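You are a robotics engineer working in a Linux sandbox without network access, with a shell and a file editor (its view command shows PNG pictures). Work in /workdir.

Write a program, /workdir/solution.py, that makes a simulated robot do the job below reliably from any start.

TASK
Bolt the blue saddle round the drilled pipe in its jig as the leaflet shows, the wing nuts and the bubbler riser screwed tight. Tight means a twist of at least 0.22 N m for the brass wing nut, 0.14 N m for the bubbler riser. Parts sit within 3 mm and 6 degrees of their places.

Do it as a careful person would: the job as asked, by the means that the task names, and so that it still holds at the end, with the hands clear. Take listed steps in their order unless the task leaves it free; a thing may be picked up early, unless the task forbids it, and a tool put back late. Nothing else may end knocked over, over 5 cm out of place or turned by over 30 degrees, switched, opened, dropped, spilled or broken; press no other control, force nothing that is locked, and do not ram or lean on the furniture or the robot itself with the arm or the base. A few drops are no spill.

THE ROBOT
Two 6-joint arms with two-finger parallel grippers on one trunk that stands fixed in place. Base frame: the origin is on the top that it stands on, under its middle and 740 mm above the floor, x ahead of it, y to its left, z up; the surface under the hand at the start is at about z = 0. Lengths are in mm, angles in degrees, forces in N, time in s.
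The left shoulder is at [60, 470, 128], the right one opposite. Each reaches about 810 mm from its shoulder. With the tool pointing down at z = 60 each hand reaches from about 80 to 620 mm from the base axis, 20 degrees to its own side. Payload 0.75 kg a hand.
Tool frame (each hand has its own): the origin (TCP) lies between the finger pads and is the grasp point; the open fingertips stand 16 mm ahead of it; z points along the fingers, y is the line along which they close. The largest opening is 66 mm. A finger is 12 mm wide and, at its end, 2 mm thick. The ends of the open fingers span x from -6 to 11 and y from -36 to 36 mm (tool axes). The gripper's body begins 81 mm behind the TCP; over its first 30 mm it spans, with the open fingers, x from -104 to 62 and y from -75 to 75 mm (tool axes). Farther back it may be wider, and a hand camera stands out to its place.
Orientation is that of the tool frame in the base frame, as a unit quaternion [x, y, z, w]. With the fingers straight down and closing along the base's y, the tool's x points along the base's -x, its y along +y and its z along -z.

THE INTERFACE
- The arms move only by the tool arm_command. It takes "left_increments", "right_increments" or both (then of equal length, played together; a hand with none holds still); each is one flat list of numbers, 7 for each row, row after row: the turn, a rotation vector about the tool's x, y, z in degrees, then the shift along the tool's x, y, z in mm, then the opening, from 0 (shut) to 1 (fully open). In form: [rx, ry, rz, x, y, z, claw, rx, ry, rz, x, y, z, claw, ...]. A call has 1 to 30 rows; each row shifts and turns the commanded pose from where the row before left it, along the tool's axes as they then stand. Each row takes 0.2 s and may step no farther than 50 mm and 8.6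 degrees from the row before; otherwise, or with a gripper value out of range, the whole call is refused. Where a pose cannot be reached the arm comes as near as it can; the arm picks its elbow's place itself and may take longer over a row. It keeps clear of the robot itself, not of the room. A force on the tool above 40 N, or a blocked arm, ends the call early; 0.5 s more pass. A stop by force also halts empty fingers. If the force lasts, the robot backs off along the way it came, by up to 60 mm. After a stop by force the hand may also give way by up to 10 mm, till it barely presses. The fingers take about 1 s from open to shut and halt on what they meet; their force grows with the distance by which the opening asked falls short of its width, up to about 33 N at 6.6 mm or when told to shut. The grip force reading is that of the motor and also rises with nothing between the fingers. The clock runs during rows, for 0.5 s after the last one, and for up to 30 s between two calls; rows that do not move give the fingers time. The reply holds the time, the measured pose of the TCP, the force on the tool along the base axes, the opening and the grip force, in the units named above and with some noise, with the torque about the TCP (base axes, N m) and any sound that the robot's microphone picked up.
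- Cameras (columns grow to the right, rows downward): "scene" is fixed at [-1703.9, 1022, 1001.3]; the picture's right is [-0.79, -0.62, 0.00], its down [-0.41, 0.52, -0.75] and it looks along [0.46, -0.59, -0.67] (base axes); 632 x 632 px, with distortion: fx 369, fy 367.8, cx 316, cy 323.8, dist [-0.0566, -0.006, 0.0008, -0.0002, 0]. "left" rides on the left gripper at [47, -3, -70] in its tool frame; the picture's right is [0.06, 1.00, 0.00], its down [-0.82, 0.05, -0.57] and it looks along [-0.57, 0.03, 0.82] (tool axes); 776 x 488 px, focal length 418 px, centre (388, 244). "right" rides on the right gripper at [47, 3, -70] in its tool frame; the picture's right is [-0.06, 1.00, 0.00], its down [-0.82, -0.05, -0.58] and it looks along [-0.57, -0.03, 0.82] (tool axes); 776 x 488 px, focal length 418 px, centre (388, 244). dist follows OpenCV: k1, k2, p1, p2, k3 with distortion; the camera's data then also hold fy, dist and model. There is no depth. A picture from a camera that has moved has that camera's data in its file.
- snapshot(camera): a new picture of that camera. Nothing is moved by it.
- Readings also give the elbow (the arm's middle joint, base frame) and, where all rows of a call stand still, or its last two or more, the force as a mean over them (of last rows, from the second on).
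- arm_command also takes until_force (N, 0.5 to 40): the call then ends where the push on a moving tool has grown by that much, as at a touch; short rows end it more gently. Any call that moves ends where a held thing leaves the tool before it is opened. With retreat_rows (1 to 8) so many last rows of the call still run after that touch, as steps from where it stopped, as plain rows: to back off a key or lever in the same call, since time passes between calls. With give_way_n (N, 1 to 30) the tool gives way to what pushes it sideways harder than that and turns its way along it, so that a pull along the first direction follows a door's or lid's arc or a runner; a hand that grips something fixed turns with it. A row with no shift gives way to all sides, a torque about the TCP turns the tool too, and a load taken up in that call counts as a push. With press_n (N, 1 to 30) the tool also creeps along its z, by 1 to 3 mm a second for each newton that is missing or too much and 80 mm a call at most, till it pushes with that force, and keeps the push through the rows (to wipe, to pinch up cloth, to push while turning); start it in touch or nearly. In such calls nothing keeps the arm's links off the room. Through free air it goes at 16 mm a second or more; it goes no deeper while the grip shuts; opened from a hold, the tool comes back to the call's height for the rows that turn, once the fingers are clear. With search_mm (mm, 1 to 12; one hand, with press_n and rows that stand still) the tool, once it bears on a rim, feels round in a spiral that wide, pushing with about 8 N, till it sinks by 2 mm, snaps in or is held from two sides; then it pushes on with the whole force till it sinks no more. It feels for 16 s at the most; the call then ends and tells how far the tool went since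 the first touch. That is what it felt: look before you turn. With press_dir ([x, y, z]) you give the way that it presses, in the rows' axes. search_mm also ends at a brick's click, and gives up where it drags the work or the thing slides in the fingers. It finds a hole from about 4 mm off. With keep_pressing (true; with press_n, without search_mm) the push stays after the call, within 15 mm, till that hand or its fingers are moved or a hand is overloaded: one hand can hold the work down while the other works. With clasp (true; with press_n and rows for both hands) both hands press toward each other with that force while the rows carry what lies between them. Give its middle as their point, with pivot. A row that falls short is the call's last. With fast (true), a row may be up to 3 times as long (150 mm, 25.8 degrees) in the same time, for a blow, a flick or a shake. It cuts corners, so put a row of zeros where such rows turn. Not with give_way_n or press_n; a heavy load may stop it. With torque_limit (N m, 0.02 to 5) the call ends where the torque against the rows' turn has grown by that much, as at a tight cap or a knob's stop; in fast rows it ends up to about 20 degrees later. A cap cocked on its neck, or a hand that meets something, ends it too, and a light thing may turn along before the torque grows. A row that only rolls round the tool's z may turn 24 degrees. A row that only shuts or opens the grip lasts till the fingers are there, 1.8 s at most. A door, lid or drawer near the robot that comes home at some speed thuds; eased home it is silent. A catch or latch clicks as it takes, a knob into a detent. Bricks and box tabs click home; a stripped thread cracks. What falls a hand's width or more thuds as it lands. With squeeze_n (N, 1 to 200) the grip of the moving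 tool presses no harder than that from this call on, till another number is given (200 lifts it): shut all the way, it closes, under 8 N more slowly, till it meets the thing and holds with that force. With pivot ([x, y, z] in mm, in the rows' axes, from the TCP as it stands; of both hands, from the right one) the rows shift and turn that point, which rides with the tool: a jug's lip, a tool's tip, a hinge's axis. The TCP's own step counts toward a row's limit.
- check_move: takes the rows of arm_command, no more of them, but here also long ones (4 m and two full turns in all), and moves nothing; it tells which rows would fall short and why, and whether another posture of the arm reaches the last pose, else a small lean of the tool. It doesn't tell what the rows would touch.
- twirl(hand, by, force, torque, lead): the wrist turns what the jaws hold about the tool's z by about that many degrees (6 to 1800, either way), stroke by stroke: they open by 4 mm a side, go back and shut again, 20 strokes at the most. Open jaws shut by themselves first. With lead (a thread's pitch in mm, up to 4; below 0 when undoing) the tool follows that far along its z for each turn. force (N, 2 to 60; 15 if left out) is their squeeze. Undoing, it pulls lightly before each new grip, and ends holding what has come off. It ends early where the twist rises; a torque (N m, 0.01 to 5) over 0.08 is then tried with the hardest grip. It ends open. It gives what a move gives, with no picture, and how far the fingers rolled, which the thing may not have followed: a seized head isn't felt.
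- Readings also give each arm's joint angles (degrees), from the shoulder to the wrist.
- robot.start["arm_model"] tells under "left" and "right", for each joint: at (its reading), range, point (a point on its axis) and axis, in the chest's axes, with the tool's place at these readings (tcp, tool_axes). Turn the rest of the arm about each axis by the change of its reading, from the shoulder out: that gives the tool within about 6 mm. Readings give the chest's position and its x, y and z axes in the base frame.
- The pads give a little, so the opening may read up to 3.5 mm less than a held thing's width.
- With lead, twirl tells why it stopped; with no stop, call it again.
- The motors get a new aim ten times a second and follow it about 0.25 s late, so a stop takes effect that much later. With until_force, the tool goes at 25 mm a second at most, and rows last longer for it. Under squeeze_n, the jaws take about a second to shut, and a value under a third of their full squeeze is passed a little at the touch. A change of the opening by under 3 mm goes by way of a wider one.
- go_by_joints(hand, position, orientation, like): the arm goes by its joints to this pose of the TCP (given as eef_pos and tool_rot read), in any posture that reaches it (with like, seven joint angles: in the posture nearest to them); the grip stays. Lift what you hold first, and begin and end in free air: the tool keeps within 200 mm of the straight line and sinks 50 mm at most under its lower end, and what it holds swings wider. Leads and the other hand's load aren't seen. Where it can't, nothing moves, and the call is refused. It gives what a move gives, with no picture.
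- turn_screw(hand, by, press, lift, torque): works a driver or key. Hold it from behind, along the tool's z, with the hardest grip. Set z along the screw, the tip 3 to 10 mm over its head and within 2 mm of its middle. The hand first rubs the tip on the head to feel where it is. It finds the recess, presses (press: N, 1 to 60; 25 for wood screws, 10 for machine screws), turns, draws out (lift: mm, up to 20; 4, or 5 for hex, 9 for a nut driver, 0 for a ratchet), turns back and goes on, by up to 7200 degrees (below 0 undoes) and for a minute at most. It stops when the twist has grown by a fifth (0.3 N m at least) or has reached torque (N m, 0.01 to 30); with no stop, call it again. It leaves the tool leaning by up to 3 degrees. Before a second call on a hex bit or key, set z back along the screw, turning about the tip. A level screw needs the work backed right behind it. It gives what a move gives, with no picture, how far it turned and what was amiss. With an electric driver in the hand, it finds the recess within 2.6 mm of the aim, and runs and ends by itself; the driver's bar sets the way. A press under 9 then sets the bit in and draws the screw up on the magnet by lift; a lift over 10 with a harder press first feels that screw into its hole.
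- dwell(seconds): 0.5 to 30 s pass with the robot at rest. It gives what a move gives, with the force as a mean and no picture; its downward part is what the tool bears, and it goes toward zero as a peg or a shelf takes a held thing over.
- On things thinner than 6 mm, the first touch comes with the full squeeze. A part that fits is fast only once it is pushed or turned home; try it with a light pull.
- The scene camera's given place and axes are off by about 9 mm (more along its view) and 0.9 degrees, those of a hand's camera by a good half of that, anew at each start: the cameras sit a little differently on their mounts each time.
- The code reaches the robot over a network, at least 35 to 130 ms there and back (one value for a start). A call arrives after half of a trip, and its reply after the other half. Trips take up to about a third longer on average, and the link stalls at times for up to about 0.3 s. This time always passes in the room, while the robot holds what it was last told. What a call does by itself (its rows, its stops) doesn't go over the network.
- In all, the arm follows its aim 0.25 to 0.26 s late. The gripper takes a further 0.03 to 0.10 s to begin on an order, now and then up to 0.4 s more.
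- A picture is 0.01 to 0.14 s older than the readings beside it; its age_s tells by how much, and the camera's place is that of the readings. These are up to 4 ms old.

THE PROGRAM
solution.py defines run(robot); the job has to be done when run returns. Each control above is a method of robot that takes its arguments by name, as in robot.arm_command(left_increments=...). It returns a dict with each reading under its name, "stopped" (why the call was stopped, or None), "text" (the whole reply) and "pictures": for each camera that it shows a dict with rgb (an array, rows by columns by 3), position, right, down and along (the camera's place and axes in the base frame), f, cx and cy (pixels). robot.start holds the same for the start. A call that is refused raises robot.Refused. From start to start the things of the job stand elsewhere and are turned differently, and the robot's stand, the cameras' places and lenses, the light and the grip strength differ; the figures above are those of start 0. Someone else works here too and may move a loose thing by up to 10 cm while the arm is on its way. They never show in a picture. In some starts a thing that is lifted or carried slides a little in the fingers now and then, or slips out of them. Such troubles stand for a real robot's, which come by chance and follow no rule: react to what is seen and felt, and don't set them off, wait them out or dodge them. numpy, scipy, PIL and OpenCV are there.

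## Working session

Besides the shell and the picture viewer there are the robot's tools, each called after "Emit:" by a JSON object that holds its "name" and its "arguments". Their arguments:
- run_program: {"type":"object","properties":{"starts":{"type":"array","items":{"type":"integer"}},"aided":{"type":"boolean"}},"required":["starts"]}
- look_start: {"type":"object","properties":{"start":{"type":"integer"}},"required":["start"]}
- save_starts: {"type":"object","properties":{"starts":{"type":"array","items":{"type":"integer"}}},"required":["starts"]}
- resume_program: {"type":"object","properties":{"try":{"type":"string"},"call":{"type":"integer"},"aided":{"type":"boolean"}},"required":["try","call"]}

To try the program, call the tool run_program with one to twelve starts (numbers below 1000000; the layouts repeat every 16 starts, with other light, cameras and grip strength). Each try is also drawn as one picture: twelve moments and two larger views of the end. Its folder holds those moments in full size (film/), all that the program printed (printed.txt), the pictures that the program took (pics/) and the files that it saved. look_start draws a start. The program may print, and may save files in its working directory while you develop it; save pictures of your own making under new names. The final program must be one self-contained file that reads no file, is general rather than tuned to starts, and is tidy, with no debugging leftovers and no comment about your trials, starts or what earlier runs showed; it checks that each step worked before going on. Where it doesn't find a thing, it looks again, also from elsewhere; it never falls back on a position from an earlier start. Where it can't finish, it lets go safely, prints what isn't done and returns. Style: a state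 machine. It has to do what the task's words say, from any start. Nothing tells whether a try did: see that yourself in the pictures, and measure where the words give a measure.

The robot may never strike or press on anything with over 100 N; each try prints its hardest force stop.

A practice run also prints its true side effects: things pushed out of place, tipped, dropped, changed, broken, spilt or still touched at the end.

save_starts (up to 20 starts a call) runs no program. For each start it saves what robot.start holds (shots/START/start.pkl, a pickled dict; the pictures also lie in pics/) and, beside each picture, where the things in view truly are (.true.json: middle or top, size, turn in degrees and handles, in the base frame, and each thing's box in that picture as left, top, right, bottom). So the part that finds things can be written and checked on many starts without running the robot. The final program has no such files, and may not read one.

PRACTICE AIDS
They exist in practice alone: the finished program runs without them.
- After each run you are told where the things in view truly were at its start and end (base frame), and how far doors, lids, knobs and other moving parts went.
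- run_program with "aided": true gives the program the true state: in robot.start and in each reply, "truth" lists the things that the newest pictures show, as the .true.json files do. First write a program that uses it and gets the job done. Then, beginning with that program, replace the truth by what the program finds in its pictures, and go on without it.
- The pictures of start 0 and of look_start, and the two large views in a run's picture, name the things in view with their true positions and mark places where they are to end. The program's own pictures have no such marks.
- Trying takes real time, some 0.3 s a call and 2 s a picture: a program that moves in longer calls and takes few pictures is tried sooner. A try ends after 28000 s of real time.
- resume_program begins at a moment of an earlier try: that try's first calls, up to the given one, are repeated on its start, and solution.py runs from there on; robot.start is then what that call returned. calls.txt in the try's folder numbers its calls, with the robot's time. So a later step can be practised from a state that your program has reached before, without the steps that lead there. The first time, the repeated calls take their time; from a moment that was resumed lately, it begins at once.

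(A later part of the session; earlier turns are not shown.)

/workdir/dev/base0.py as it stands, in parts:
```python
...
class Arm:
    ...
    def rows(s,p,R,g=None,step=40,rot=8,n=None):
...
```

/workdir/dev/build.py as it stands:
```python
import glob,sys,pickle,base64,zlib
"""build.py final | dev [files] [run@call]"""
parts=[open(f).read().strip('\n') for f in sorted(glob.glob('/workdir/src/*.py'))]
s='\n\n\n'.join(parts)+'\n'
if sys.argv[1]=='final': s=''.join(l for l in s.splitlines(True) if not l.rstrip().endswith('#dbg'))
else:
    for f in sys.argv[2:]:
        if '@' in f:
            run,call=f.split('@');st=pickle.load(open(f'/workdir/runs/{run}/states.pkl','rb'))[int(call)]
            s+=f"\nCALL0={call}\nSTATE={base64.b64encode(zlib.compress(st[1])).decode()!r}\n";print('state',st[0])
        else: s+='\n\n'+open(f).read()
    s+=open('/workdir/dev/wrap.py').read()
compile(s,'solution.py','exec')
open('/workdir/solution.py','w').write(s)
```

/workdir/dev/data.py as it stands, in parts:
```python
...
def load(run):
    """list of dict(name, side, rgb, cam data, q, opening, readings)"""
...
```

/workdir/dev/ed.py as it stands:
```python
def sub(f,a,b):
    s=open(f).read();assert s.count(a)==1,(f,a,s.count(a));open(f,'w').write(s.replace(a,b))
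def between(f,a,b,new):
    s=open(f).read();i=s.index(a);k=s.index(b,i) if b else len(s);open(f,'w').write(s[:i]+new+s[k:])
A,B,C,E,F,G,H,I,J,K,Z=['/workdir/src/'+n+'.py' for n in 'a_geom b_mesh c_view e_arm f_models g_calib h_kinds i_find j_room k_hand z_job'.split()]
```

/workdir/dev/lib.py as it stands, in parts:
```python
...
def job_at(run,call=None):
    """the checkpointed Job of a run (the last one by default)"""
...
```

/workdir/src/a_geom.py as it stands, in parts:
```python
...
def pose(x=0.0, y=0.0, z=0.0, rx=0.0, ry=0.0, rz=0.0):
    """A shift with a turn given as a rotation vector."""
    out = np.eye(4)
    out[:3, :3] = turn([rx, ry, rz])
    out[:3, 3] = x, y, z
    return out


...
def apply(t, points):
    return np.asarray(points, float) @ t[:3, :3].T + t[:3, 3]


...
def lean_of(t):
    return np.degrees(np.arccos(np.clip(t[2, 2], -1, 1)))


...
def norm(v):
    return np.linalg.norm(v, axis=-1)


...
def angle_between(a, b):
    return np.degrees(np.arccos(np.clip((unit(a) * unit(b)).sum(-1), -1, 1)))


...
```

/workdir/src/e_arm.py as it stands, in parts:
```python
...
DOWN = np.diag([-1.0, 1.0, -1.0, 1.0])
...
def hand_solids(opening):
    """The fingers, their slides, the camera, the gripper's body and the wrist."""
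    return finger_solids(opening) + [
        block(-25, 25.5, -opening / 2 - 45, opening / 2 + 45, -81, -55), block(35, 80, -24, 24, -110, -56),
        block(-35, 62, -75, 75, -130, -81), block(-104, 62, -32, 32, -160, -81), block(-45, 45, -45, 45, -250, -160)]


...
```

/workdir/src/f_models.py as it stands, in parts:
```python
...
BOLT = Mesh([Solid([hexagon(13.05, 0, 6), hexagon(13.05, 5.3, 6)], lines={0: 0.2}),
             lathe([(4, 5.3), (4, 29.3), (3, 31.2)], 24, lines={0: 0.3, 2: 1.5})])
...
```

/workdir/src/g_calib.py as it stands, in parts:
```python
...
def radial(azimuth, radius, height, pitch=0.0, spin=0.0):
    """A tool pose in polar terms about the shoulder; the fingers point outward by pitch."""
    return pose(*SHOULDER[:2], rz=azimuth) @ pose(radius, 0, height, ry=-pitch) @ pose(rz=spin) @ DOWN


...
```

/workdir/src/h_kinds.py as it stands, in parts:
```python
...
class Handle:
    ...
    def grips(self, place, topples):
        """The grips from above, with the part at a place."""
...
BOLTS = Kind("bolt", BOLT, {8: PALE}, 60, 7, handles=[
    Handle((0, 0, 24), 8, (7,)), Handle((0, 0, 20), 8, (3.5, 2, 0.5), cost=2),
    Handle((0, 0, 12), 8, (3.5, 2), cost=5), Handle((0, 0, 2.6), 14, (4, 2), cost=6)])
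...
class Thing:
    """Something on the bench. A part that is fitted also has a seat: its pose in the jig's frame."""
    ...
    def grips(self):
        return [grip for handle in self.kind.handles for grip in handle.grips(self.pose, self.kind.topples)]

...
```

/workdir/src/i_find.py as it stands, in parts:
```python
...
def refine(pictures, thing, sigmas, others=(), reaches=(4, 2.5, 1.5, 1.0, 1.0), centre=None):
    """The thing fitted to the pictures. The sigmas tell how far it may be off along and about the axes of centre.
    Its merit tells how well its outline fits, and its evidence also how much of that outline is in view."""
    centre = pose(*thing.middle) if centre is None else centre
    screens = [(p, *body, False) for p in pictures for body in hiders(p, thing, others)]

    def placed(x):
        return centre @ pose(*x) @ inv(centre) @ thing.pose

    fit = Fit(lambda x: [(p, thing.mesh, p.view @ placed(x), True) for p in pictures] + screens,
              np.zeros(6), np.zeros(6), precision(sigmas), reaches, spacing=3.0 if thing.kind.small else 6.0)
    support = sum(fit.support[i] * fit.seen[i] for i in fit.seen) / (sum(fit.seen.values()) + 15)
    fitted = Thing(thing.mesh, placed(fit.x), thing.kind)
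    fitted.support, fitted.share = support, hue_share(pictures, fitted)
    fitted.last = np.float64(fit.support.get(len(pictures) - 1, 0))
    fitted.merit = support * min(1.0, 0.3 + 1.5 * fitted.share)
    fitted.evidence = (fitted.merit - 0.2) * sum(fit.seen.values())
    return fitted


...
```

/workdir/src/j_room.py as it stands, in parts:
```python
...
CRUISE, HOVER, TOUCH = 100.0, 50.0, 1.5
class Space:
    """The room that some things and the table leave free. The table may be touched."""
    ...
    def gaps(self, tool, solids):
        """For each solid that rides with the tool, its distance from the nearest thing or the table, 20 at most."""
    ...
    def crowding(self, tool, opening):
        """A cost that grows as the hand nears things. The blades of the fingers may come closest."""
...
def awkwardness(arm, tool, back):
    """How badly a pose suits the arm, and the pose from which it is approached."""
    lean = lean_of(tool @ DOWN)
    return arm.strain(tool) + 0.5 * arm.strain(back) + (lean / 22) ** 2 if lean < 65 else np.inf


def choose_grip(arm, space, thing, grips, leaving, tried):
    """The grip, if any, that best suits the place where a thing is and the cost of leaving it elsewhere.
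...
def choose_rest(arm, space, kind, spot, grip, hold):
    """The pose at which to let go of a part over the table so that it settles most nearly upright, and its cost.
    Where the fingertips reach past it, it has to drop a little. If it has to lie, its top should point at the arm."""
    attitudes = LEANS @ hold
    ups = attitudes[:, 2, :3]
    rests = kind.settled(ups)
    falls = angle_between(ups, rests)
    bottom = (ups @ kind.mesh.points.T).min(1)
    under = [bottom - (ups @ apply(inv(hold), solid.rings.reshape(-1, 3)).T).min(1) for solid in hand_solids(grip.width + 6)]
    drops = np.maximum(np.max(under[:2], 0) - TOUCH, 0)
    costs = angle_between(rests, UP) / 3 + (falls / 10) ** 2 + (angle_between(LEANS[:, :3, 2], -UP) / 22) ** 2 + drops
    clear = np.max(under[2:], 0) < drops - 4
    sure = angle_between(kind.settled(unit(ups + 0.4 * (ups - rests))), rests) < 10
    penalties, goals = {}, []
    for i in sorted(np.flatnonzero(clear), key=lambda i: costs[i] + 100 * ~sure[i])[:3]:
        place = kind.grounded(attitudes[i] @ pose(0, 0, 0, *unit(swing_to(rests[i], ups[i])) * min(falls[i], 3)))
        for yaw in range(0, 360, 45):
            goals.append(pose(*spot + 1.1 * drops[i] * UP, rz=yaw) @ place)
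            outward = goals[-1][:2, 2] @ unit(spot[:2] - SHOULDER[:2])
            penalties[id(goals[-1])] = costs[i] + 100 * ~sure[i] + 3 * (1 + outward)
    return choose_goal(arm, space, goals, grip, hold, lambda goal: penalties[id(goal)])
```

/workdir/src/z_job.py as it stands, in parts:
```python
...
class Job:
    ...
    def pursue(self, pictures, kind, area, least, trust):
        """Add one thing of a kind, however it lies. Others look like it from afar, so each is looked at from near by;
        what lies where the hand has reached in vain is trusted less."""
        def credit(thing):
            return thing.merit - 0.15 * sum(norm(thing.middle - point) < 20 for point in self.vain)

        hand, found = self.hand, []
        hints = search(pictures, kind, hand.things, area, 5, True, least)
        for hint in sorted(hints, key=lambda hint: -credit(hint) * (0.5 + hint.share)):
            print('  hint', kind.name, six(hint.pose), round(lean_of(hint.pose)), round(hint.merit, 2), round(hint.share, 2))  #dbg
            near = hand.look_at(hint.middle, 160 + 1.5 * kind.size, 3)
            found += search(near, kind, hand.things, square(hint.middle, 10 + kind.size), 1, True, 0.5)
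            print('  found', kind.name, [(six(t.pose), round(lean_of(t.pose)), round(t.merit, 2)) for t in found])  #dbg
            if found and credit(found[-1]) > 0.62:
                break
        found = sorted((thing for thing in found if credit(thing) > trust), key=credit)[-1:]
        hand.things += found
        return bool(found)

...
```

```bash
cd /workdir/dev && cat > t117.py <<'EOF'
from lib import *
import lib
S=pickle.load(open('/workdir/runs/033_start68/states.pkl','rb'));print([(k,v[0]) for k,v in S.items()][:10])
k=[k for k,v in S.items() if 'bolt' in v[0]][-2]
J=job_at('033_start68',k);H=J.hand;A=H.arm
A.allows=lambda *a:True
base=pose(409.14,-400.83,6.09,-116.99,-35.57,106.8)
others=[t for t in H.things if not (t.kind is BOLTS and t.seat is None)]
space=Space(others);step=J.steps[1]
print('top dir',base[:3,2])
for yaw in (0,45,90,180):
    th=Thing(BOLT,pose(409,-401,0)@pose(rz=yaw)@pose(-409,401,0)@base,BOLTS)
    itself=Space([th]);rows=[]
    spot=np.array([409,-401,0.])
    for g in th.grips():
        tool=th.pose@g.tool
        a=awkwardness(A,tool,tool@pose(z=-HOVER))
        if not np.isfinite(a): continue
        s=itself.gaps(tool,hand_solids(g.width+3)).min();c=space.crowding(tool,g.opening)
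        if abs(g.angles[1])<75 and abs(tool[2,1])<0.1:
            rows.append((g.point[2],g.depth,round(g.angles[0]),g.angles[1],round(lean_of(tool@DOWN)),round(a,1),round(s,1),round(c,1),space.gaps(tool,hand_solids(g.opening)).round(1)[[0,1,2,3,4,5]],round(choose_rest(A,space,BOLTS,spot,g,g.hold)[1],1) if np.isfinite(c) else None))
    print('yaw',yaw)
    for r in rows:
        if yaw==0 or np.isfinite(r[7]): print(r)
EOF
python3 t117.py 2>&1 | sed 's/np.float64//g' | head -150
```

```text
[(49, 'choose bolt'), (78, 'choose bolt'), (165, 'choose bolt'), (172, 'choose bolt'), (188, 'choose bolt'), (189, 'choose bolt'), (301, 'choose bolt'), (363, 'choose bolt'), (409, 'choose bolt'), (438, 'choose bolt')]
top dir [-0.99 -0.06 -0.11]
yaw 0
((24.0), 7, -150, (48.0), 48, (12.9), (-9.4), inf, array([-4.4, -4.4, 20. , 20. , 20. , -9.4]), None)
((24.0), 7, -150, (72.0), 24, (1.2), (-4.0), inf, array([-4., -4., 20., 20., 20., 20.]), None)
((24.0), 7, 30, (-72.0), 24, (2.3), (-2.9), inf, array([-2.9, -2.9, 20. , 20. , 20. , 20. ]), None)
((24.0), 7, 30, (-48.0), 48, (12.5), (-14.4), inf, array([-2.4, -2.4, 18.5, 18.5, 20. , 20. ]), None)
((24.0), 7, 30, (-42.0), 54, (18.7), (-28.7), inf, array([-2.1, -2.1, 12.5, 12.5, 20. , 20. ]), None)
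((20.0), 3.5, -150, (48.0), 48, (12.4), (-6.7), inf, array([-1.6, -1.6, 20. , 20. , 20. , -6.7]), None)
((20.0), 2, -150, (48.0), 48, (12.6), (-5.7), inf, array([-0.6, -0.6, 20. , 20. , 20. , -5.7]), None)
((20.0), 0.5, -150, (48.0), 48, (12.8), (-4.7), inf, array([ 0.4,  0.4, 20. , 20. , 20. , -4.7]), None)
((20.0), 3.5, -150, (72.0), 24, (1.2), (-0.3), inf, array([-0.3, -0.3, 20. , 20. , 20. , 20. ]), None)
((20.0), 2, -150, (72.0), 24, (1.2), (1.0), (5.2), array([ 1.,  1., 20., 20., 20., 20.]), (35.4))
((20.0), 0.5, -150, (72.0), 24, (1.2), (1.4), (3.3), array([ 2.4,  2.4, 20. , 20. , 20. , 20. ]), (35.4))
((20.0), 3.5, 30, (-72.0), 24, (2.3), (0.8), (5.9), array([ 0.8,  0.8, 20. , 20. , 20. , 20. ]), (35.8))
((20.0), 2, 30, (-72.0), 24, (2.3), (1.4), (3.8), array([ 2.1,  2.1, 20. , 20. , 20. , 20. ]), (35.7))
((20.0), 0.5, 30, (-72.0), 24, (2.3), (1.4), (2.7), array([ 3.5,  3.5, 20. , 20. , 20. , 20. ]), (35.7))
((20.0), 3.5, 30, (-48.0), 48, (12.1), (-11.6), inf, array([ 0.4,  0.4, 20. , 20. , 20. , 20. ]), None)
((20.0), 2, 30, (-48.0), 48, (12.3), (-10.6), inf, array([ 1.4,  1.4, 20. , 20. , 20. , 20. ]), None)
((20.0), 0.5, 30, (-48.0), 48, (12.5), (-9.6), inf, array([ 2.4,  2.4, 20. , 20. , 20. , 20. ]), None)
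((20.0), 3.5, 30, (-42.0), 54, (18.2), (-26.2), inf, array([ 0.4,  0.4, 15. , 15. , 20. , 20. ]), None)
((20.0), 2, 30, (-42.0), 54, (18.6), (-25.3), inf, array([ 1.3,  1.3, 15.9, 15.9, 20. , 20. ]), None)
((20.0), 0.5, 30, (-42.0), 54, (18.9), (-24.5), inf, array([ 2.2,  2.2, 16.8, 16.8, 20. , 20. ]), None)
((12.0), 3.5, -150, (48.0), 48, (10.7), (-5.8), inf, array([-0.8, -0.8, 20. , 20. , 20. , -5.8]), None)
((12.0), 2, -150, (48.0), 48, (10.9), (-4.8), inf, array([ 0.2,  0.2, 20. , 20. , 20. , -4.8]), None)
((12.0), 3.5, -150, (72.0), 24, (1.2), (0.5), (6.5), array([ 0.5,  0.5, 20. , 20. , 20. , 20. ]), (35.6))
((12.0), 2, -150, (72.0), 24, (1.2), (1.5), (4.5), array([ 1.9,  1.9, 20. , 20. , 20. , 20. ]), (35.4))
((12.0), 3.5, 30, (-72.0), 24, (2.3), (-0.1), (4.9), array([ 1.6,  1.6, 20. , 20. , 20. , 20. ]), (35.8))
((12.0), 2, 30, (-72.0), 24, (2.3), (0.2), (3.6), array([ 3.,  3., 20., 20., 20., 20.]), (35.7))
((12.0), 3.5, 30, (-48.0), 48, (10.3), (-10.8), inf, array([ 1.2,  1.2, 20. , 20. , 20. , 20. ]), None)
((12.0), 2, 30, (-48.0), 48, (10.5), (-9.8), inf, array([ 2.2,  2.2, 20. , 20. , 20. , 20. ]), None)
((12.0), 3.5, 30, (-42.0), 54, (15.9), (-25.4), inf, array([ 1.3,  1.3, 15.9, 15.9, 20. , 20. ]), None)
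((12.0), 2, 30, (-42.0), 54, (16.2), (-24.5), inf, array([ 2.2,  2.2, 16.8, 16.8, 20. , 20. ]), None)
((2.6), 4, -150, (48.0), 48, (9.1), (-5.1), inf, array([-0.1, -0.1, 20. , 20. , 20. , -5.1]), None)
((2.6), 2, -150, (48.0), 48, (9.3), (-3.8), inf, array([ 1.2,  1.2, 20. , 20. , 20. , -3.8]), None)
((2.6), 4, -150, (72.0), 24, (1.2), (1.1), (5.7), array([ 1.1,  1.1, 20. , 20. , 20. , 20. ]), (35.8))
((2.6), 2, -150, (72.0), 24, (1.2), (1.0), (3.8), array([ 2.9,  2.9, 20. , 20. , 20. , 20. ]), (35.4))
((2.6), 4, 30, (-72.0), 24, (2.4), (1.2), (4.4), array([ 2.2,  2.2, 20. , 20. , 20. , 20. ]), (35.9))
((2.6), 2, 30, (-72.0), 24, (2.4), (1.0), (3.5), array([ 4.,  4., 20., 20., 20., 20.]), (35.8))
((2.6), 4, 30, (-48.0), 48, (8.5), (-10.1), inf, array([ 1.9,  1.9, 20. , 20. , 20. , 20. ]), None)
((2.6), 2, 30, (-48.0), 48, (8.7), (-8.7), inf, array([ 3.3,  3.3, 20. , 20. , 20. , 20. ]), None)
((2.6), 4, 30, (-42.0), 54, (13.4), (-24.6), inf, array([ 2. ,  2. , 16.6, 16.6, 20. , 20. ]), None)
((2.6), 2, 30, (-42.0), 54, (13.8), (-23.5), inf, array([ 3.2,  3.2, 17.8, 17.8, 20. , 20. ]), None)
yaw 45
yaw 90
yaw 180
((20.0), 3.5, 30, (-72.0), 24, (1.2), (0.8), (2.6), array([ 0.8,  0.8, 20. , 20. , 20. , 20. ]), (35.8))
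((20.0), 2, 30, (-72.0), 24, (1.2), (1.4), (0.9), array([ 2.1,  2.1, 20. , 20. , 20. , 20. ]), (35.7))
((20.0), 0.5, 30, (-72.0), 24, (1.2), (1.4), (0.1), array([ 3.5,  3.5, 20. , 20. , 20. , 20. ]), (35.7))
((20.0), 3.5, 30, (-66.0), 30, (1.9), (0.6), (2.9), array([ 0.6,  0.6, 20. , 20. , 20. , 20. ]), (23.2))
((20.0), 2, 30, (-66.0), 30, (1.9), (1.4), (1.1), array([ 1.9,  1.9, 20. , 20. , 20. , 20. ]), (22.6))
((20.0), 0.5, 30, (-66.0), 30, (1.9), (1.4), (0.2), array([ 3.2,  3.2, 20. , 20. , 20. , 20. ]), (22.1))
((20.0), 3.5, 30, (-60.0), 36, (2.7), (0.5), (3.8), array([ 0.5,  0.5, 19.9, 20. , 20. , 20. ]), (16.8))
((20.0), 2, 30, (-60.0), 36, (2.7), (1.4), (2.0), array([ 1.7,  1.7, 20. , 20. , 20. , 20. ]), (16.7))
((20.0), 0.5, 30, (-60.0), 36, (2.7), (1.4), (1.0), array([ 2.9,  2.9, 20. , 20. , 20. , 20. ]), (16.6))
((20.0), 0.5, 30, (-54.0), 42, (3.7), (1.4), (4.9), array([ 2.6,  2.6, 17.2, 20. , 20. , 20. ]), (12.5))
((12.0), 3.5, 30, (-72.0), 24, (1.2), (-0.1), (1.4), array([ 1.6,  1.6, 20. , 20. , 20. , 20. ]), (35.8))
((12.0), 2, 30, (-72.0), 24, (1.2), (0.2), (0.2), array([ 3.,  3., 20., 20., 20., 20.]), (35.7))
((12.0), 3.5, 30, (-66.0), 30, (1.9), (-0.0), (1.6), array([ 1.5,  1.5, 20. , 20. , 20. , 20. ]), (37.8))
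((12.0), 2, 30, (-66.0), 30, (1.9), (0.2), (0.4), array([ 2.8,  2.8, 20. , 20. , 20. , 20. ]), (37.7))
((12.0), 3.5, 30, (-60.0), 36, (2.7), (-0.1), (1.8), array([ 1.3,  1.3, 20. , 20. , 20. , 20. ]), (18.0))
((12.0), 2, 30, (-60.0), 36, (2.7), (0.2), (0.5), array([ 2.5,  2.5, 20. , 20. , 20. , 20. ]), (17.5))
((12.0), 2, 30, (-54.0), 42, (3.7), (0.7), (5.2), array([ 2.4,  2.4, 17.4, 20. , 20. , 20. ]), (14.2))
((2.6), 4, 30, (-72.0), 24, (1.2), (1.2), (0.8), array([ 2.2,  2.2, 20. , 20. , 20. , 20. ]), (35.9))
((2.6), 2, 30, (-72.0), 24, (1.2), (1.0), 0.0, array([ 4.,  4., 20., 20., 20., 20.]), (35.8))
((2.6), 4, 30, (-66.0), 30, (1.9), (1.2), (1.0), array([ 2.,  2., 20., 20., 20., 20.]), (38.0))
((2.6), 2, 30, (-66.0), 30, (1.9), (0.9), (0.0), array([ 3.8,  3.8, 20. , 20. , 20. , 20. ]), (37.9))
((2.6), 4, 30, (-60.0), 36, (2.7), (1.1), (1.1), array([ 1.9,  1.9, 20. , 20. , 20. , 20. ]), (39.1))
((2.6), 2, 30, (-60.0), 36, (2.7), (0.9), (0.1), array([ 3.6,  3.6, 20. , 20. , 20. , 20. ]), (39.0))
((2.6), 2, 30, (-54.0), 42, (3.7), (0.9), (4.0), array([ 3.4,  3.4, 20. , 20. , 20. , 20. ]), (17.8))
```

```bash
cd /workdir/dev && grep -n "JOINT_" ../src/d_kin.py; cat > t118.py <<'EOF'
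from lib import *
import lib,builtins,sys
S=pickle.load(open('/workdir/runs/033_start68/states.pkl','rb'))
k=[k for k,v in S.items() if 'bolt' in v[0]][-2]
J=job_at('033_start68',k);H=J.hand;A=H.arm
A.allows=lambda *a:True
space=Space([H.things[0],H.things[1],H.jig])
kind=globals()[sys.argv[1]]
step=[s for s in J.steps if s.kind is kind][0]
pr=builtins.print
ups=[]
for f in kind.fallen:
    if not any(angle_between(f[2,:3],u[2,:3])<3 for u in ups): ups.append(f)
for f in ups:
  pr(kind.name,'lean',round(lean_of(f)))
  if lean_of(f)>175: continue
  for R in (280,350,420):
    spot=radial(-5,R,0)[:3,3];out=[]
    for yaw in range(0,181,45):
        a=np.degrees(np.arctan2(f[1,2],f[0,2]))
        th=Thing(kind.mesh,pose(*spot,rz=-5+yaw-a)@f,kind)
        res={}
        def quiet(*a,**k): res['c']=a[2];res['g']=a[3]
        builtins.print=quiet
        g=choose_grip(A,space,th,th.grips(),lambda g:choose_rest(A,space,kind,spot,g,g.hold)[1],[])
        builtins.print=pr
        out.append(f"{yaw}:{res['c']:.0f}"+(f"(z{g.point[2]:.0f} d{g.depth} t{g.angles[1]:.0f} r{g.angles[2]:.0f})" if g else ''))
    pr('  R',R,' '.join(out),flush=True)
EOF
for k in BOLTS NUTS GROMMETS RISERS; do (timeout 500 python3 t118.py $k > /tmp/t118_$k.txt 2>&1 &) ; done; sleep 100; cat /tmp/t118_*.txt; nproc
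```

```text
5:JOINT_LOW = np.array([-175.0, -104.0, 2.0, -175.0, -105.0, -175.0])
6:JOINT_HIGH = np.array([175.0, 70.0, 178.0, 175.0, 126.0, 175.0])
bolt lean 96
  R 280 0:21(z20 d3.5 t-60 r0) 45:21(z20 d3.5 t-60 r0) 90:22(z20 d0.5 t60 r0) 135:21(z20 d3.5 t-60 r0) 180:34(z20 d3.5 t96 r0)
grommet lean 113
  R 280 0:28(z18 d0.5 t-78 r0) 45:26(z18 d4.5 t84 r0) 90:25(z18 d4.5 t84 r0) 135:25(z18 d4.5 t84 r0) 180:25(z18 d4.5 t90 r0)
wing nut lean 97
  R 280 0:24(z19 d0 t-60 r0) 45:24(z19 d0 t-60 r0) 90:25(z19 d0 t-66 r0) 135:24(z19 d0 t-60 r0) 180:28(z19 d0 t72 r0)
  R 350 0:23(z19 d0 t-60 r0) 45:23(z19 d0 t-60 r0) 90:23(z19 d0 t-60 r0) 135:24(z19 d0 t-60 r0) 180:25(z19 d0 t66 r0)
  R 420 0:25(z19 d0 t-66 r0) 45:24(z19 d0 t-60 r0) 90:23(z19 d0 t-60 r0) 135:23(z19 d0 t-60 r0) 180:25(z19 d0 t-66 r0)
bubbler riser lean 87
  R 280 0:15(z72 d8 t-48 r0) 45:15(z72 d8 t-48 r0) 90:15(z72 d8 t48 r0) 135:15(z72 d8 t48 r0) 180:21(z72 d8 t66 r0)
  R 350 0:15(z72 d8 t-48 r0) 45:15(z72 d8 t-48 r0) 90:15(z72 d8 t-48 r0) 135:15(z72 d8 t48 r0) 180:18(z72 d8 t60 r0)
2
```

```bash
sleep 120; cat /tmp/t118_*.txt
```

```text
bolt lean 96
  R 280 0:21(z20 d3.5 t-60 r0) 45:21(z20 d3.5 t-60 r0) 90:22(z20 d0.5 t60 r0) 135:21(z20 d3.5 t-60 r0) 180:34(z20 d3.5 t96 r0)
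  R 350 0:21(z20 d3.5 t-60 r0) 45:21(z20 d3.5 t-60 r0) 90:21(z20 d3.5 t-60 r0) 135:21(z20 d3.5 t-60 r0) 180:26(z20 d0.5 t-60 r0)
  R 420 0:22(z20 d3.5 t-60 r0) 45:21(z20 d3.5 t-60 r0) 90:21(z20 d3.5 t-60 r0) 135:21(z20 d3.5 t-60 r0) 180:26(z20 d0.5 t-60 r0)
bolt lean 180
grommet lean 113
  R 280 0:28(z18 d0.5 t-78 r0) 45:26(z18 d4.5 t84 r0) 90:25(z18 d4.5 t84 r0) 135:25(z18 d4.5 t84 r0) 180:25(z18 d4.5 t90 r0)
  R 350 0:28(z18 d0.5 t-78 r0) 45:25(z18 d4.5 t84 r0) 90:25(z18 d4.5 t84 r0) 135:25(z18 d4.5 t84 r0) 180:25(z18 d4.5 t90 r0)
  R 420 0:28(z18 d0.5 t-84 r0) 45:25(z18 d4.5 t84 r0) 90:25(z18 d4.5 t84 r0) 135:25(z18 d4.5 t84 r0) 180:24(z18 d4.5 t84 r0)
grommet lean 57
  R 280 0:7(z18 d4.5 t-24 r0) 45:7(z18 d4.5 t-24 r0) 90:7(z18 d4.5 t-24 r0) 135:7(z18 d4.5 t30 r0) 180:8(z18 d4.5 t36 r0)
  R 350 0:7(z18 d4.5 t-24 r0) 45:7(z18 d4.5 t-24 r0) 90:7(z18 d4.5 t-24 r0) 135:7(z18 d4.5 t30 r0) 180:7(z18 d4.5 t30 r0)
wing nut lean 97
  R 280 0:24(z19 d0 t-60 r0) 45:24(z19 d0 t-60 r0) 90:25(z19 d0 t-66 r0) 135:24(z19 d0 t-60 r0) 180:28(z19 d0 t72 r0)
  R 350 0:23(z19 d0 t-60 r0) 45:23(z19 d0 t-60 r0) 90:23(z19 d0 t-60 r0) 135:24(z19 d0 t-60 r0) 180:25(z19 d0 t66 r0)
  R 420 0:25(z19 d0 t-66 r0) 45:24(z19 d0 t-60 r0) 90:23(z19 d0 t-60 r0) 135:23(z19 d0 t-60 r0) 180:25(z19 d0 t-66 r0)
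wing nut lean 58
  R 280 0:8(z6 d3 t-24 r0) 45:8(z6 d3 t-24 r0) 90:8(z6 d3 t-24 r0) 135:8(z6 d3 t30 r0) 180:8(z6 d3 t36 r0)
  R 350 0:8(z6 d3 t-24 r0) 45:8(z6 d3 t-24 r0) 90:8(z6 d3 t-24 r0) 135:7(z6 d3 t30 r0) 180:7(z6 d3 t30 r0)
  R 420 0:8(z6 d3 t-30 r0) 45:8(z6 d3 t-24 r0) 90:8(z6 d3 t-24 r0) 135:7(z6 d3 t30 r0) 180:7(z6 d3 t30 r0)
wing nut lean 180
wing nut lean 122
  R 280 0:27(z6 d3 t-84 r0) 45:26(z6 d3 t84 r0) 90:26(z6 d3 t84 r0) 135:25(z6 d3 t84 r0) 180:26(z6 d3 t96 r0)
bubbler riser lean 87
  R 280 0:15(z72 d8 t-48 r0) 45:15(z72 d8 t-48 r0) 90:15(z72 d8 t48 r0) 135:15(z72 d8 t48 r0) 180:21(z72 d8 t66 r0)
  R 350 0:15(z72 d8 t-48 r0) 45:15(z72 d8 t-48 r0) 90:15(z72 d8 t-48 r0) 135:15(z72 d8 t48 r0) 180:18(z72 d8 t60 r0)
  R 420 0:19(z72 d8 t-60 r0) 45:15(z72 d8 t-48 r0) 90:15(z72 d8 t-48 r0) 135:15(z72 d8 t48 r0) 180:18(z72 d8 t60 r0)
bubbler riser lean 168
  R 280 0:40(z72 d8 t-126 r0) 45:39(z72 d8 t126 r0) 90:39(z72 d8 t126 r0) 135:39(z72 d8 t132 r0) 180:40(z72 d8 t138 r0)
  R 350 0:40(z72 d8 t-126 r0) 45:39(z72 d8 t126 r0) 90:39(z72 d8 t126 r0) 135:39(z72 d8 t126 r0) 180:39(z72 d8 t132 r0)
```

```bash
cd /workdir/dev && python3 - <<'EOF'
from ed import *
sub(J,'''If it has to lie, its top should point at the arm."""''','''If it has to lie, it is best taken up sideways on."""''')
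sub(J,"+ 3 * (1 + outward)","+ 6 * outward ** 2")
sub(Z,'''        what lies where the hand has reached in vain is trusted less."""
        def credit(thing):
            return thing.merit - 0.15 * sum(norm(thing.middle - point) < 20 for point in self.vain)
''','''        what rests on the table is trusted more, and what lies where the hand has reached in vain less."""
        def credit(thing):
            grounded = apply(thing.pose, kind.mesh.points)[:, 2].min() < 2
            return thing.merit + 0.07 * grounded - 0.15 * sum(norm(thing.middle - point) < 20 for point in self.vain)
''')
EOF
cd .. && python3 dev/build.py dev && python3 dev/mock.py 020_start3 42 | tail -2 && cp -r src keep/src_034
```

```text
Done: the saddle is bolted round the pipe; the wing nuts and the riser are tight.
338 96 16.838298559188843
```

Emit:
{"name": "run_program", "arguments": {"starts": [47,16,65,70,72,73,74,75], "aided": true}}

```text
start 47: the program ran to its end; ended at 967 s after 615 calls; force stops 0; side effects: none; picture: runs/034_start47/film.png
truly, at the start (base frame, mm): lower saddle half middle [185.0, -60.0, 10.0], turned 86.0 degrees; drilled pipe middle [407.0, -201.0, 25.0], turned -78.0 degrees; saddle outlet middle [166.0, -189.0, 22.0], turned 87.0 degrees; brass wing nut middle [315.0, -474.0, 12.0], turned -101.0 degrees; bubbler riser middle [321.0, -383.0, 44.0], turned 34.0 degrees; torn diaphragm middle [440.0, 330.0, 16.0], turned -90.0 degrees; green valve bonnet middle [350.0, 650.0, 29.0], turned -90.0 degrees; valve leaflet middle [629.0, 460.0, 133.0], turned -90.0 degrees; test gauge middle [245.0, -600.0, 44.0], turned -90.0 degrees; tray middle [380.0, 225.0, 12.0], turned -90.0 degrees; new diaphragm middle [270.0, 245.0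, 16.0], turned -90.0 degrees; pump parts board middle [160.0, -600.0, 10.0], turned -90.0 degrees; pipe rest middle [406.0, -201.0, 11.0], turned -78.0 degrees
truly, at the end (base frame, mm): drilled pipe middle [300.0, -191.0, 48.0], turned -90.0 degrees; saddle outlet middle [300.0, -191.0, 72.0], turned 90.0 degrees; saddle bolt middle [260.0, -190.0, 52.0], turned 141.0 degrees; saddle washer middle [260.0, -190.0, 56.0], turned 102.0 degrees; brass wing nut middle [260.0, -190.0, 68.0], turned 150.0 degrees; bubbler riser middle [299.0, -191.0, 127.0], turned -141.0 degrees; torn diaphragm middle [440.0, 330.0, 16.0], turned -90.0 degrees; green valve bonnet middle [350.0, 650.0, 29.0], turned -90.0 degrees; valve leaflet middle [629.0, 460.0, 133.0], turned -90.0 degrees; pipe rest middle [405.0, -201.0, 11.0], turned -78.0 degrees; tray middle [380.0, 225.0, 12.0], turned -90.0 degrees; new diaphragm middle [270.0, 245.0, 16.0], turned -90.0 degrees; saddle leaflet middle [613.0, -173.0, 133.0], turned -88.0 degrees; washer board middle [251.0, 87.0, 8.0], turned -85.0 degrees
>> finish None 965.9
Done: the saddle is bolted round the pipe; the wing nuts and the riser are tight.
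 cpu 136

start 16: the program ran to its end; ended at 1366 s after 899 calls; force stops 2, the hardest at 40 N; side effects: none; picture: runs/034_start16/film.png
truly, at the start (base frame, mm): lower saddle half middle [94.0, -146.0, 10.0], turned 149.0 degrees; drilled pipe middle [470.0, -127.0, 17.0], turned 90.0 degrees; saddle outlet middle [212.0, -448.0, 22.0], turned 105.0 degrees; brass wing nut middle [330.0, -552.0, 12.0], turned 142.0 degrees; bubbler riser middle [434.0, -507.0, 44.0], turned -47.0 degrees; test gauge middle [245.0, -600.0, 44.0], turned -90.0 degrees; valve leaflet middle [629.0, 460.0, 133.0], turned -90.0 degrees; torn diaphragm middle [440.0, 330.0, 16.0], turned -90.0 degrees; green valve bonnet middle [350.0, 650.0, 29.0], turned -90.0 degrees; pump parts board middle [160.0, -600.0, 10.0], turned -90.0 degrees; tray middle [380.0, 225.0, 12.0], turned -90.0 degrees; new diaphragm middle [270.0, 245.0, 16.0], turned -90.0 degrees; pipe rest middle [425.0, -190.0, 11.0], turned -90.0 degrees; saddle leaflet middle [607.0, -191.0, 133.0], turned -91.0 degrees; washer board middle [376.0, 119.0, 8.0], turned -90.0 degrees
truly, at the end (base frame, mm): lower saddle half middle [300.0, -190.0, 36.0], turned 90.0 degrees; drilled pipe middle [300.0, -189.0, 48.0], turned -90.0 degrees; saddle outlet middle [299.0, -190.0, 72.0], turned 90.0 degrees; saddle washer middle [340.0, -190.0, 56.0], turned -62.0 degrees; brass wing nut middle [340.0, -190.0, 69.0], turned 131.0 degrees; bubbler riser middle [362.0, -459.0, 44.0], turned 78.0 degrees; pump parts board middle [160.0, -600.0, 10.0], turned -90.0 degrees; valve leaflet middle [629.0, 460.0, 133.0], turned -90.0 degrees; torn diaphragm middle [440.0, 330.0, 16.0],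 turned -90.0 degrees; green valve bonnet middle [350.0, 650.0, 29.0], turned -90.0 degrees; pipe rest middle [427.0, -185.0, 11.0], turned -89.0 degrees; tray middle [380.0, 225.0, 12.0], turned -90.0 degrees; new diaphragm middle [270.0, 245.0, 16.0], turned -90.0 degrees; pump leaflet middle [459.0, -835.0, 133.0], turned -90.0 degrees; saddle leaflet middle [607.0, -191.0, 133.0], turned -91.0 degrees; pump block middle [211.0, -835.0, 60.0], turned -90.0 degrees
>> give_up bubbler riser 1362.8
Not done: bubbler riser - the bubbler riser is not where it was
 cpu 195

start 65: the program ran to its end; ended at 876 s after 591 calls; force stops 0; side effects: none; picture: runs/034_start65/film.png
truly, at the start (base frame, mm): lower saddle half middle [136.0, -19.0, 10.0], turned -175.0 degrees; drilled pipe middle [414.0, -262.0, 25.0], turned -110.0 degrees; saddle outlet middle [393.0, -480.0, 22.0], turned -105.0 degrees; saddle bolt middle [347.0, 98.0, 15.0], turned 2.0 degrees; saddle bolt middle [341.0, 61.0, 15.0], turned -69.0 degrees; brass wing nut middle [309.0, -370.0, 12.0], turned 51.0 degrees; bubbler riser middle [178.0, -307.0, 44.0], turned 5.0 degrees; washer board middle [203.0, 118.0, 8.0], turned -95.0 degrees; pipe rest middle [413.0, -261.0, 11.0], turned -110.0 degrees; new diaphragm middle [270.0, 245.0, 16.0], turned -90.0 degrees; tray middle [380.0, 225.0, 12.0], turned -90.0 degrees; test gauge middle [245.0, -600.0, 44.0], turned -90.0 degrees; saddle leaflet middle [610.0, -227.0, 133.0], turned -93.0 degrees; pump parts board middle [160.0, -600.0, 10.0], turned -90.0 degrees; torn diaphragm middle [440.0, 330.0, 16.0], turned -90.0 degrees
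truly, at the end (base frame, mm): drilled pipe middle [300.0, -190.0, 48.0], turned -90.0 degrees; saddle outlet middle [300.0, -190.0, 72.0], turned -90.0 degrees; saddle bolt middle [260.0, -190.0, 51.0], turned -36.0 degrees; saddle washer middle [260.0, -190.0, 56.0], turned 148.0 degrees; saddle bolt middle [340.0, -190.0, 52.0], turned -99.0 degrees; brass wing nut middle [260.0, -190.0, 69.0], turned -72.0 degrees; bubbler riser middle [300.0, -190.0, 127.0], turned 154.0 degrees; valve leaflet middle [629.0, 460.0, 133.0], turned -90.0 degrees; torn diaphragm middle [440.0, 330.0, 16.0], turned -90.0 degrees; pipe rest middle [413.0, -261.0, 11.0], turned -110.0 degrees; green valve bonnet middle [350.0, 650.0, 29.0], turned -90.0 degrees; saddle leaflet middle [610.0, -227.0, 133.0], turned -93.0 degrees; tray middle [380.0, 225.0, 12.0], turned -90.0 degrees; new diaphragm middle [270.0, 245.0, 16.0], turned -90.0 degrees; washer board middle [204.0, 118.0, 8.0], turned -95.0 degrees
>> finish None 874.9
Done: the saddle is bolted round the pipe; the wing nuts and the riser are tight.
 cpu 106

start 70: the program ran to its end; ended at 896 s after 574 calls; force stops 0; side effects: none; picture: runs/034_start70/film.png
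truly, at the start (base frame, mm): lower saddle half middle [188.0, 27.0, 10.0], turned -164.0 degrees; drilled pipe middle [406.0, -179.0, 25.0], turned -99.0 degrees; saddle outlet middle [449.0, -410.0, 22.0], turned -152.0 degrees; bubbler riser middle [211.0, -418.0, 44.0], turned -61.0 degrees; valve leaflet middle [629.0, 460.0, 133.0], turned -90.0 degrees; torn diaphragm middle [440.0, 330.0, 16.0], turned -90.0 degrees; green valve bonnet middle [350.0, 650.0, 29.0], turned -90.0 degrees; pipe rest middle [405.0, -179.0, 11.0], turned -99.0 degrees; tray middle [380.0, 225.0, 12.0], turned -90.0 degrees; test gauge middle [245.0, -600.0, 44.0], turned -90.0 degrees; saddle leaflet middle [624.0, -267.0, 133.0], turned -91.0 degrees; pump parts board middle [160.0, -600.0, 10.0], turned -90.0 degrees
truly, at the end (base frame, mm): drilled pipe middle [300.0, -190.0, 48.0], turned -90.0 degrees; saddle outlet middle [300.0, -191.0, 72.0], turned -90.0 degrees; saddle washer middle [260.0, -190.0, 55.0], turned 147.0 degrees; saddle bolt middle [260.0, -190.0, 52.0], turned -100.0 degrees; brass wing nut middle [260.0, -190.0, 68.0], turned -149.0 degrees; bubbler riser middle [299.0, -190.0, 127.0], turned 135.0 degrees; valve leaflet middle [629.0, 460.0, 133.0], turned -90.0 degrees; torn diaphragm middle [440.0, 330.0, 16.0], turned -90.0 degrees; pipe rest middle [405.0, -179.0, 11.0], turned -99.0 degrees; green valve bonnet middle [350.0, 650.0, 29.0], turned -90.0 degrees; tray middle [380.0, 225.0, 12.0], turned -90.0 degrees; saddle leaflet middle [624.0, -267.0, 133.0], turned -91.0 degrees; washer board middle [421.0, 68.0, 8.0], turned -111.0 degrees
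>> finish None 894.8
Done: the saddle is bolted round the pipe; the wing nuts and the riser are tight.
 cpu 119

start 72: the program ran to its end; ended at 902 s after 606 calls; force stops 0; side effects: none; picture: runs/034_start72/film.png
truly, at the start (base frame, mm): lower saddle half middle [368.0, 3.0, 10.0], turned -77.0 degrees; drilled pipe middle [441.0, -170.0, 25.0], turned -72.0 degrees; orange grommet middle [453.0, 95.0, 11.0], turned -142.0 degrees; saddle outlet middle [154.0, -336.0, 22.0], turned 80.0 degrees; saddle bolt middle [471.0, -3.0, 15.0], turned -53.0 degrees; saddle bolt middle [477.0, -312.0, 15.0], turned -81.0 degrees; brass wing nut middle [411.0, -462.0, 12.0], turned -25.0 degrees; bubbler riser middle [432.0, -385.0, 44.0], turned 23.0 degrees; torn diaphragm middle [440.0, 330.0, 16.0], turned -90.0 degrees; green valve bonnet middle [350.0, 650.0, 29.0], turned -90.0 degrees; valve leaflet middle [629.0, 460.0, 133.0], turned -90.0 degrees; tray middle [380.0, 225.0, 12.0], turned -90.0 degrees; pipe rest middle [440.0, -170.0, 11.0], turned -72.0 degrees; saddle leaflet middle [622.0, -211.0, 133.0], turned -91.0 degrees; test gauge middle [245.0, -600.0, 44.0], turned -90.0 degrees; washer board middle [199.0, 22.0, 8.0], turned -124.0 degrees
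truly, at the end (base frame, mm): drilled pipe middle [300.0, -191.0, 48.0], turned -90.0 degrees; saddle outlet middle [300.0, -190.0, 72.0], turned 90.0 degrees; saddle bolt middle [260.0, -190.0, 51.0], turned -36.0 degrees; saddle washer middle [259.0, -190.0, 56.0], turned 159.0 degrees; brass wing nut middle [260.0, -190.0, 69.0], turned 140.0 degrees; bubbler riser middle [300.0, -190.0, 127.0], turned -144.0 degrees; torn diaphragm middle [440.0, 330.0, 16.0], turned -90.0 degrees; green valve bonnet middle [350.0, 650.0, 29.0], turned -90.0 degrees; valve leaflet middle [629.0, 460.0, 133.0], turned -90.0 degrees; tray middle [380.0, 225.0, 12.0], turned -90.0 degrees; pipe rest middle [440.0, -170.0, 11.0], turned -72.0 degrees; washer board middle [199.0, 22.0, 8.0], turned -124.0 degrees; saddle leaflet middle [622.0, -211.0, 133.0], turned -91.0 degrees
>> finish None 900.7
Done: the saddle is bolted round the pipe; the wing nuts and the riser are tight.
 cpu 110

start 73: the program ran to its end; ended at 1077 s after 674 calls; force stops 0; side effects: none; picture: runs/034_start73/film.png
truly, at the start (base frame, mm): lower saddle half middle [175.0, -68.0, 10.0], turned 18.0 degrees; drilled pipe middle [437.0, -463.0, 17.0], turned -79.0 degrees; saddle outlet middle [76.0, -314.0, 22.0], turned 13.0 degrees; saddle bolt middle [412.0, -85.0, 15.0], turned 51.0 degrees; brass wing nut middle [323.0, -479.0, 12.0], turned -121.0 degrees; bubbler riser middle [260.0, -335.0, 44.0], turned -7.0 degrees; torn diaphragm middle [440.0, 330.0, 16.0], turned -90.0 degrees; green valve bonnet middle [350.0, 650.0, 29.0], turned -90.0 degrees; valve leaflet middle [629.0, 460.0, 133.0], turned -90.0 degrees; tray middle [380.0, 225.0, 12.0],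 turned -90.0 degrees; new diaphragm middle [270.0, 245.0, 16.0], turned -90.0 degrees; pipe rest middle [425.0, -190.0, 11.0], turned -90.0 degrees; test gauge middle [245.0, -600.0, 44.0], turned -90.0 degrees; washer board middle [357.0, 74.0, 8.0], turned -75.0 degrees
truly, at the end (base frame, mm): drilled pipe middle [300.0, -190.0, 48.0], turned 90.0 degrees; saddle outlet middle [300.0, -190.0, 72.0], turned 90.0 degrees; saddle bolt middle [260.0, -190.0, 52.0], turned -99.0 degrees; saddle washer middle [260.0, -190.0, 55.0], turned -178.0 degrees; brass wing nut middle [260.0, -190.0, 68.0], turned 173.0 degrees; bubbler riser middle [299.0, -190.0, 127.0], turned 165.0 degrees; torn diaphragm middle [440.0, 330.0, 16.0], turned -90.0 degrees; green valve bonnet middle [350.0, 650.0, 29.0], turned -90.0 degrees; valve leaflet middle [629.0, 460.0, 133.0], turned -90.0 degrees; tray middle [380.0, 225.0, 12.0], turned -90.0 degrees; pipe rest middle [425.0, -190.0, 11.0], turned -90.0 degrees; new diaphragm middle [270.0, 245.0, 16.0], turned -90.0 degrees; saddle leaflet middle [622.0, -88.0, 133.0], turned -90.0 degrees; washer board middle [357.0, 74.0, 8.0], turned -75.0 degrees
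>> finish None 1075.3
Done: the saddle is bolted round the pipe; the wing nuts and the riser are tight.
 cpu 140

start 74: the program ran to its end; ended at 984 s after 675 calls; force stops 0; side effects: none; picture: runs/034_start74/film.png
truly, at the start (base frame, mm): lower saddle half middle [188.0, -115.0, 10.0], turned -67.0 degrees; drilled pipe middle [426.0, -352.0, 25.0], turned -85.0 degrees; saddle outlet middle [186.0, -487.0, 22.0], turned -1.0 degrees; bubbler riser middle [201.0, -301.0, 44.0], turned -89.0 degrees; green valve bonnet middle [350.0, 550.0, 29.0], turned -90.0 degrees; pipe rest middle [425.0, -352.0, 11.0], turned -85.0 degrees; valve leaflet middle [629.0, 360.0, 133.0], turned -90.0 degrees; saddle leaflet middle [601.0, -302.0, 133.0], turned -88.0 degrees; torn diaphragm middle [440.0, 230.0, 16.0], turned -90.0 degrees; test gauge middle [245.0, -700.0, 44.0], turned -90.0 degrees; pump parts board middle [160.0, -700.0, 10.0], turned -90.0 degrees; tray middle [380.0, 125.0, 12.0], turned -90.0 degrees
truly, at the end (base frame, mm): drilled pipe middle [300.0, -290.0, 48.0], turned 90.0 degrees; saddle outlet middle [300.0, -290.0, 72.0], turned 90.0 degrees; saddle washer middle [260.0, -290.0, 56.0], turned -171.0 degrees; brass wing nut middle [260.0, -290.0, 69.0], turned 125.0 degrees; bubbler riser middle [301.0, -290.0, 127.0], turned 58.0 degrees; green valve bonnet middle [350.0, 550.0, 29.0], turned -90.0 degrees; valve leaflet middle [629.0, 360.0, 133.0], turned -90.0 degrees; torn diaphragm middle [440.0, 230.0, 16.0], turned -90.0 degrees; pipe rest middle [425.0, -352.0, 11.0], turned -85.0 degrees; saddle leaflet middle [601.0, -302.0, 133.0], turned -88.0 degrees; tray middle [380.0, 125.0,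 12.0], turned -90.0 degrees; washer board middle [298.0, -8.0, 8.0], turned -90.0 degrees
>> finish None 982.6
Done: the saddle is bolted round the pipe; the wing nuts and the riser are tight.
 cpu 127

start 75: the program ran to its end; ended at 1068 s after 682 calls; force stops 0; side effects: none; picture: runs/034_start75/film.png
truly, at the start (base frame, mm): lower saddle half middle [102.0, 51.0, 10.0], turned 15.0 degrees; drilled pipe middle [418.0, -273.0, 25.0], turned -88.0 degrees; saddle outlet middle [381.0, -448.0, 22.0], turned -39.0 degrees; saddle bolt middle [295.0, -32.0, 15.0], turned 76.0 degrees; saddle bolt middle [264.0, -360.0, 15.0], turned 177.0 degrees; brass wing nut middle [316.0, -355.0, 12.0], turned -40.0 degrees; bubbler riser middle [165.0, -327.0, 44.0], turned -85.0 degrees; torn diaphragm middle [440.0, 330.0, 16.0], turned -90.0 degrees; green valve bonnet middle [350.0, 650.0, 29.0], turned -90.0 degrees; valve leaflet middle [629.0, 460.0, 133.0], turned -90.0 degrees; tray middle [380.0, 225.0, 12.0], turned -90.0 degrees; new diaphragm middle [270.0, 245.0, 16.0], turned -90.0 degrees; pipe rest middle [417.0, -273.0, 11.0], turned -88.0 degrees; saddle leaflet middle [580.0, -241.0, 133.0], turned -93.0 degrees; test gauge middle [245.0, -600.0, 44.0], turned -90.0 degrees; washer board middle [402.0, 93.0, 8.0], turned -95.0 degrees
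truly, at the end (base frame, mm): drilled pipe middle [300.0, -191.0, 49.0], turned -90.0 degrees; saddle outlet middle [300.0, -190.0, 73.0], turned 90.0 degrees; saddle bolt middle [260.0, -190.0, 51.0], turned -156.0 degrees; saddle washer middle [259.0, -190.0, 56.0], turned 101.0 degrees; brass wing nut middle [260.0, -190.0, 69.0], turned 143.0 degrees; bubbler riser middle [300.0, -190.0, 128.0], turned 64.0 degrees; torn diaphragm middle [440.0, 330.0, 16.0], turned -90.0 degrees; valve leaflet middle [629.0, 460.0, 133.0], turned -90.0 degrees; green valve bonnet middle [350.0, 650.0, 29.0], turned -90.0 degrees; tray middle [380.0, 225.0, 12.0], turned -90.0 degrees; new diaphragm middle [270.0, 245.0, 16.0], turned -90.0 degrees; pipe rest middle [418.0, -272.0, 11.0], turned -88.0 degrees; saddle leaflet middle [580.0, -241.0, 133.0], turned -93.0 degrees; washer board middle [402.0, 93.0, 8.0], turned -95.0 degrees
>> finish None 1066.8
Done: the saddle is bolted round the pipe; the wing nuts and the riser are tight.
 cpu 145
```

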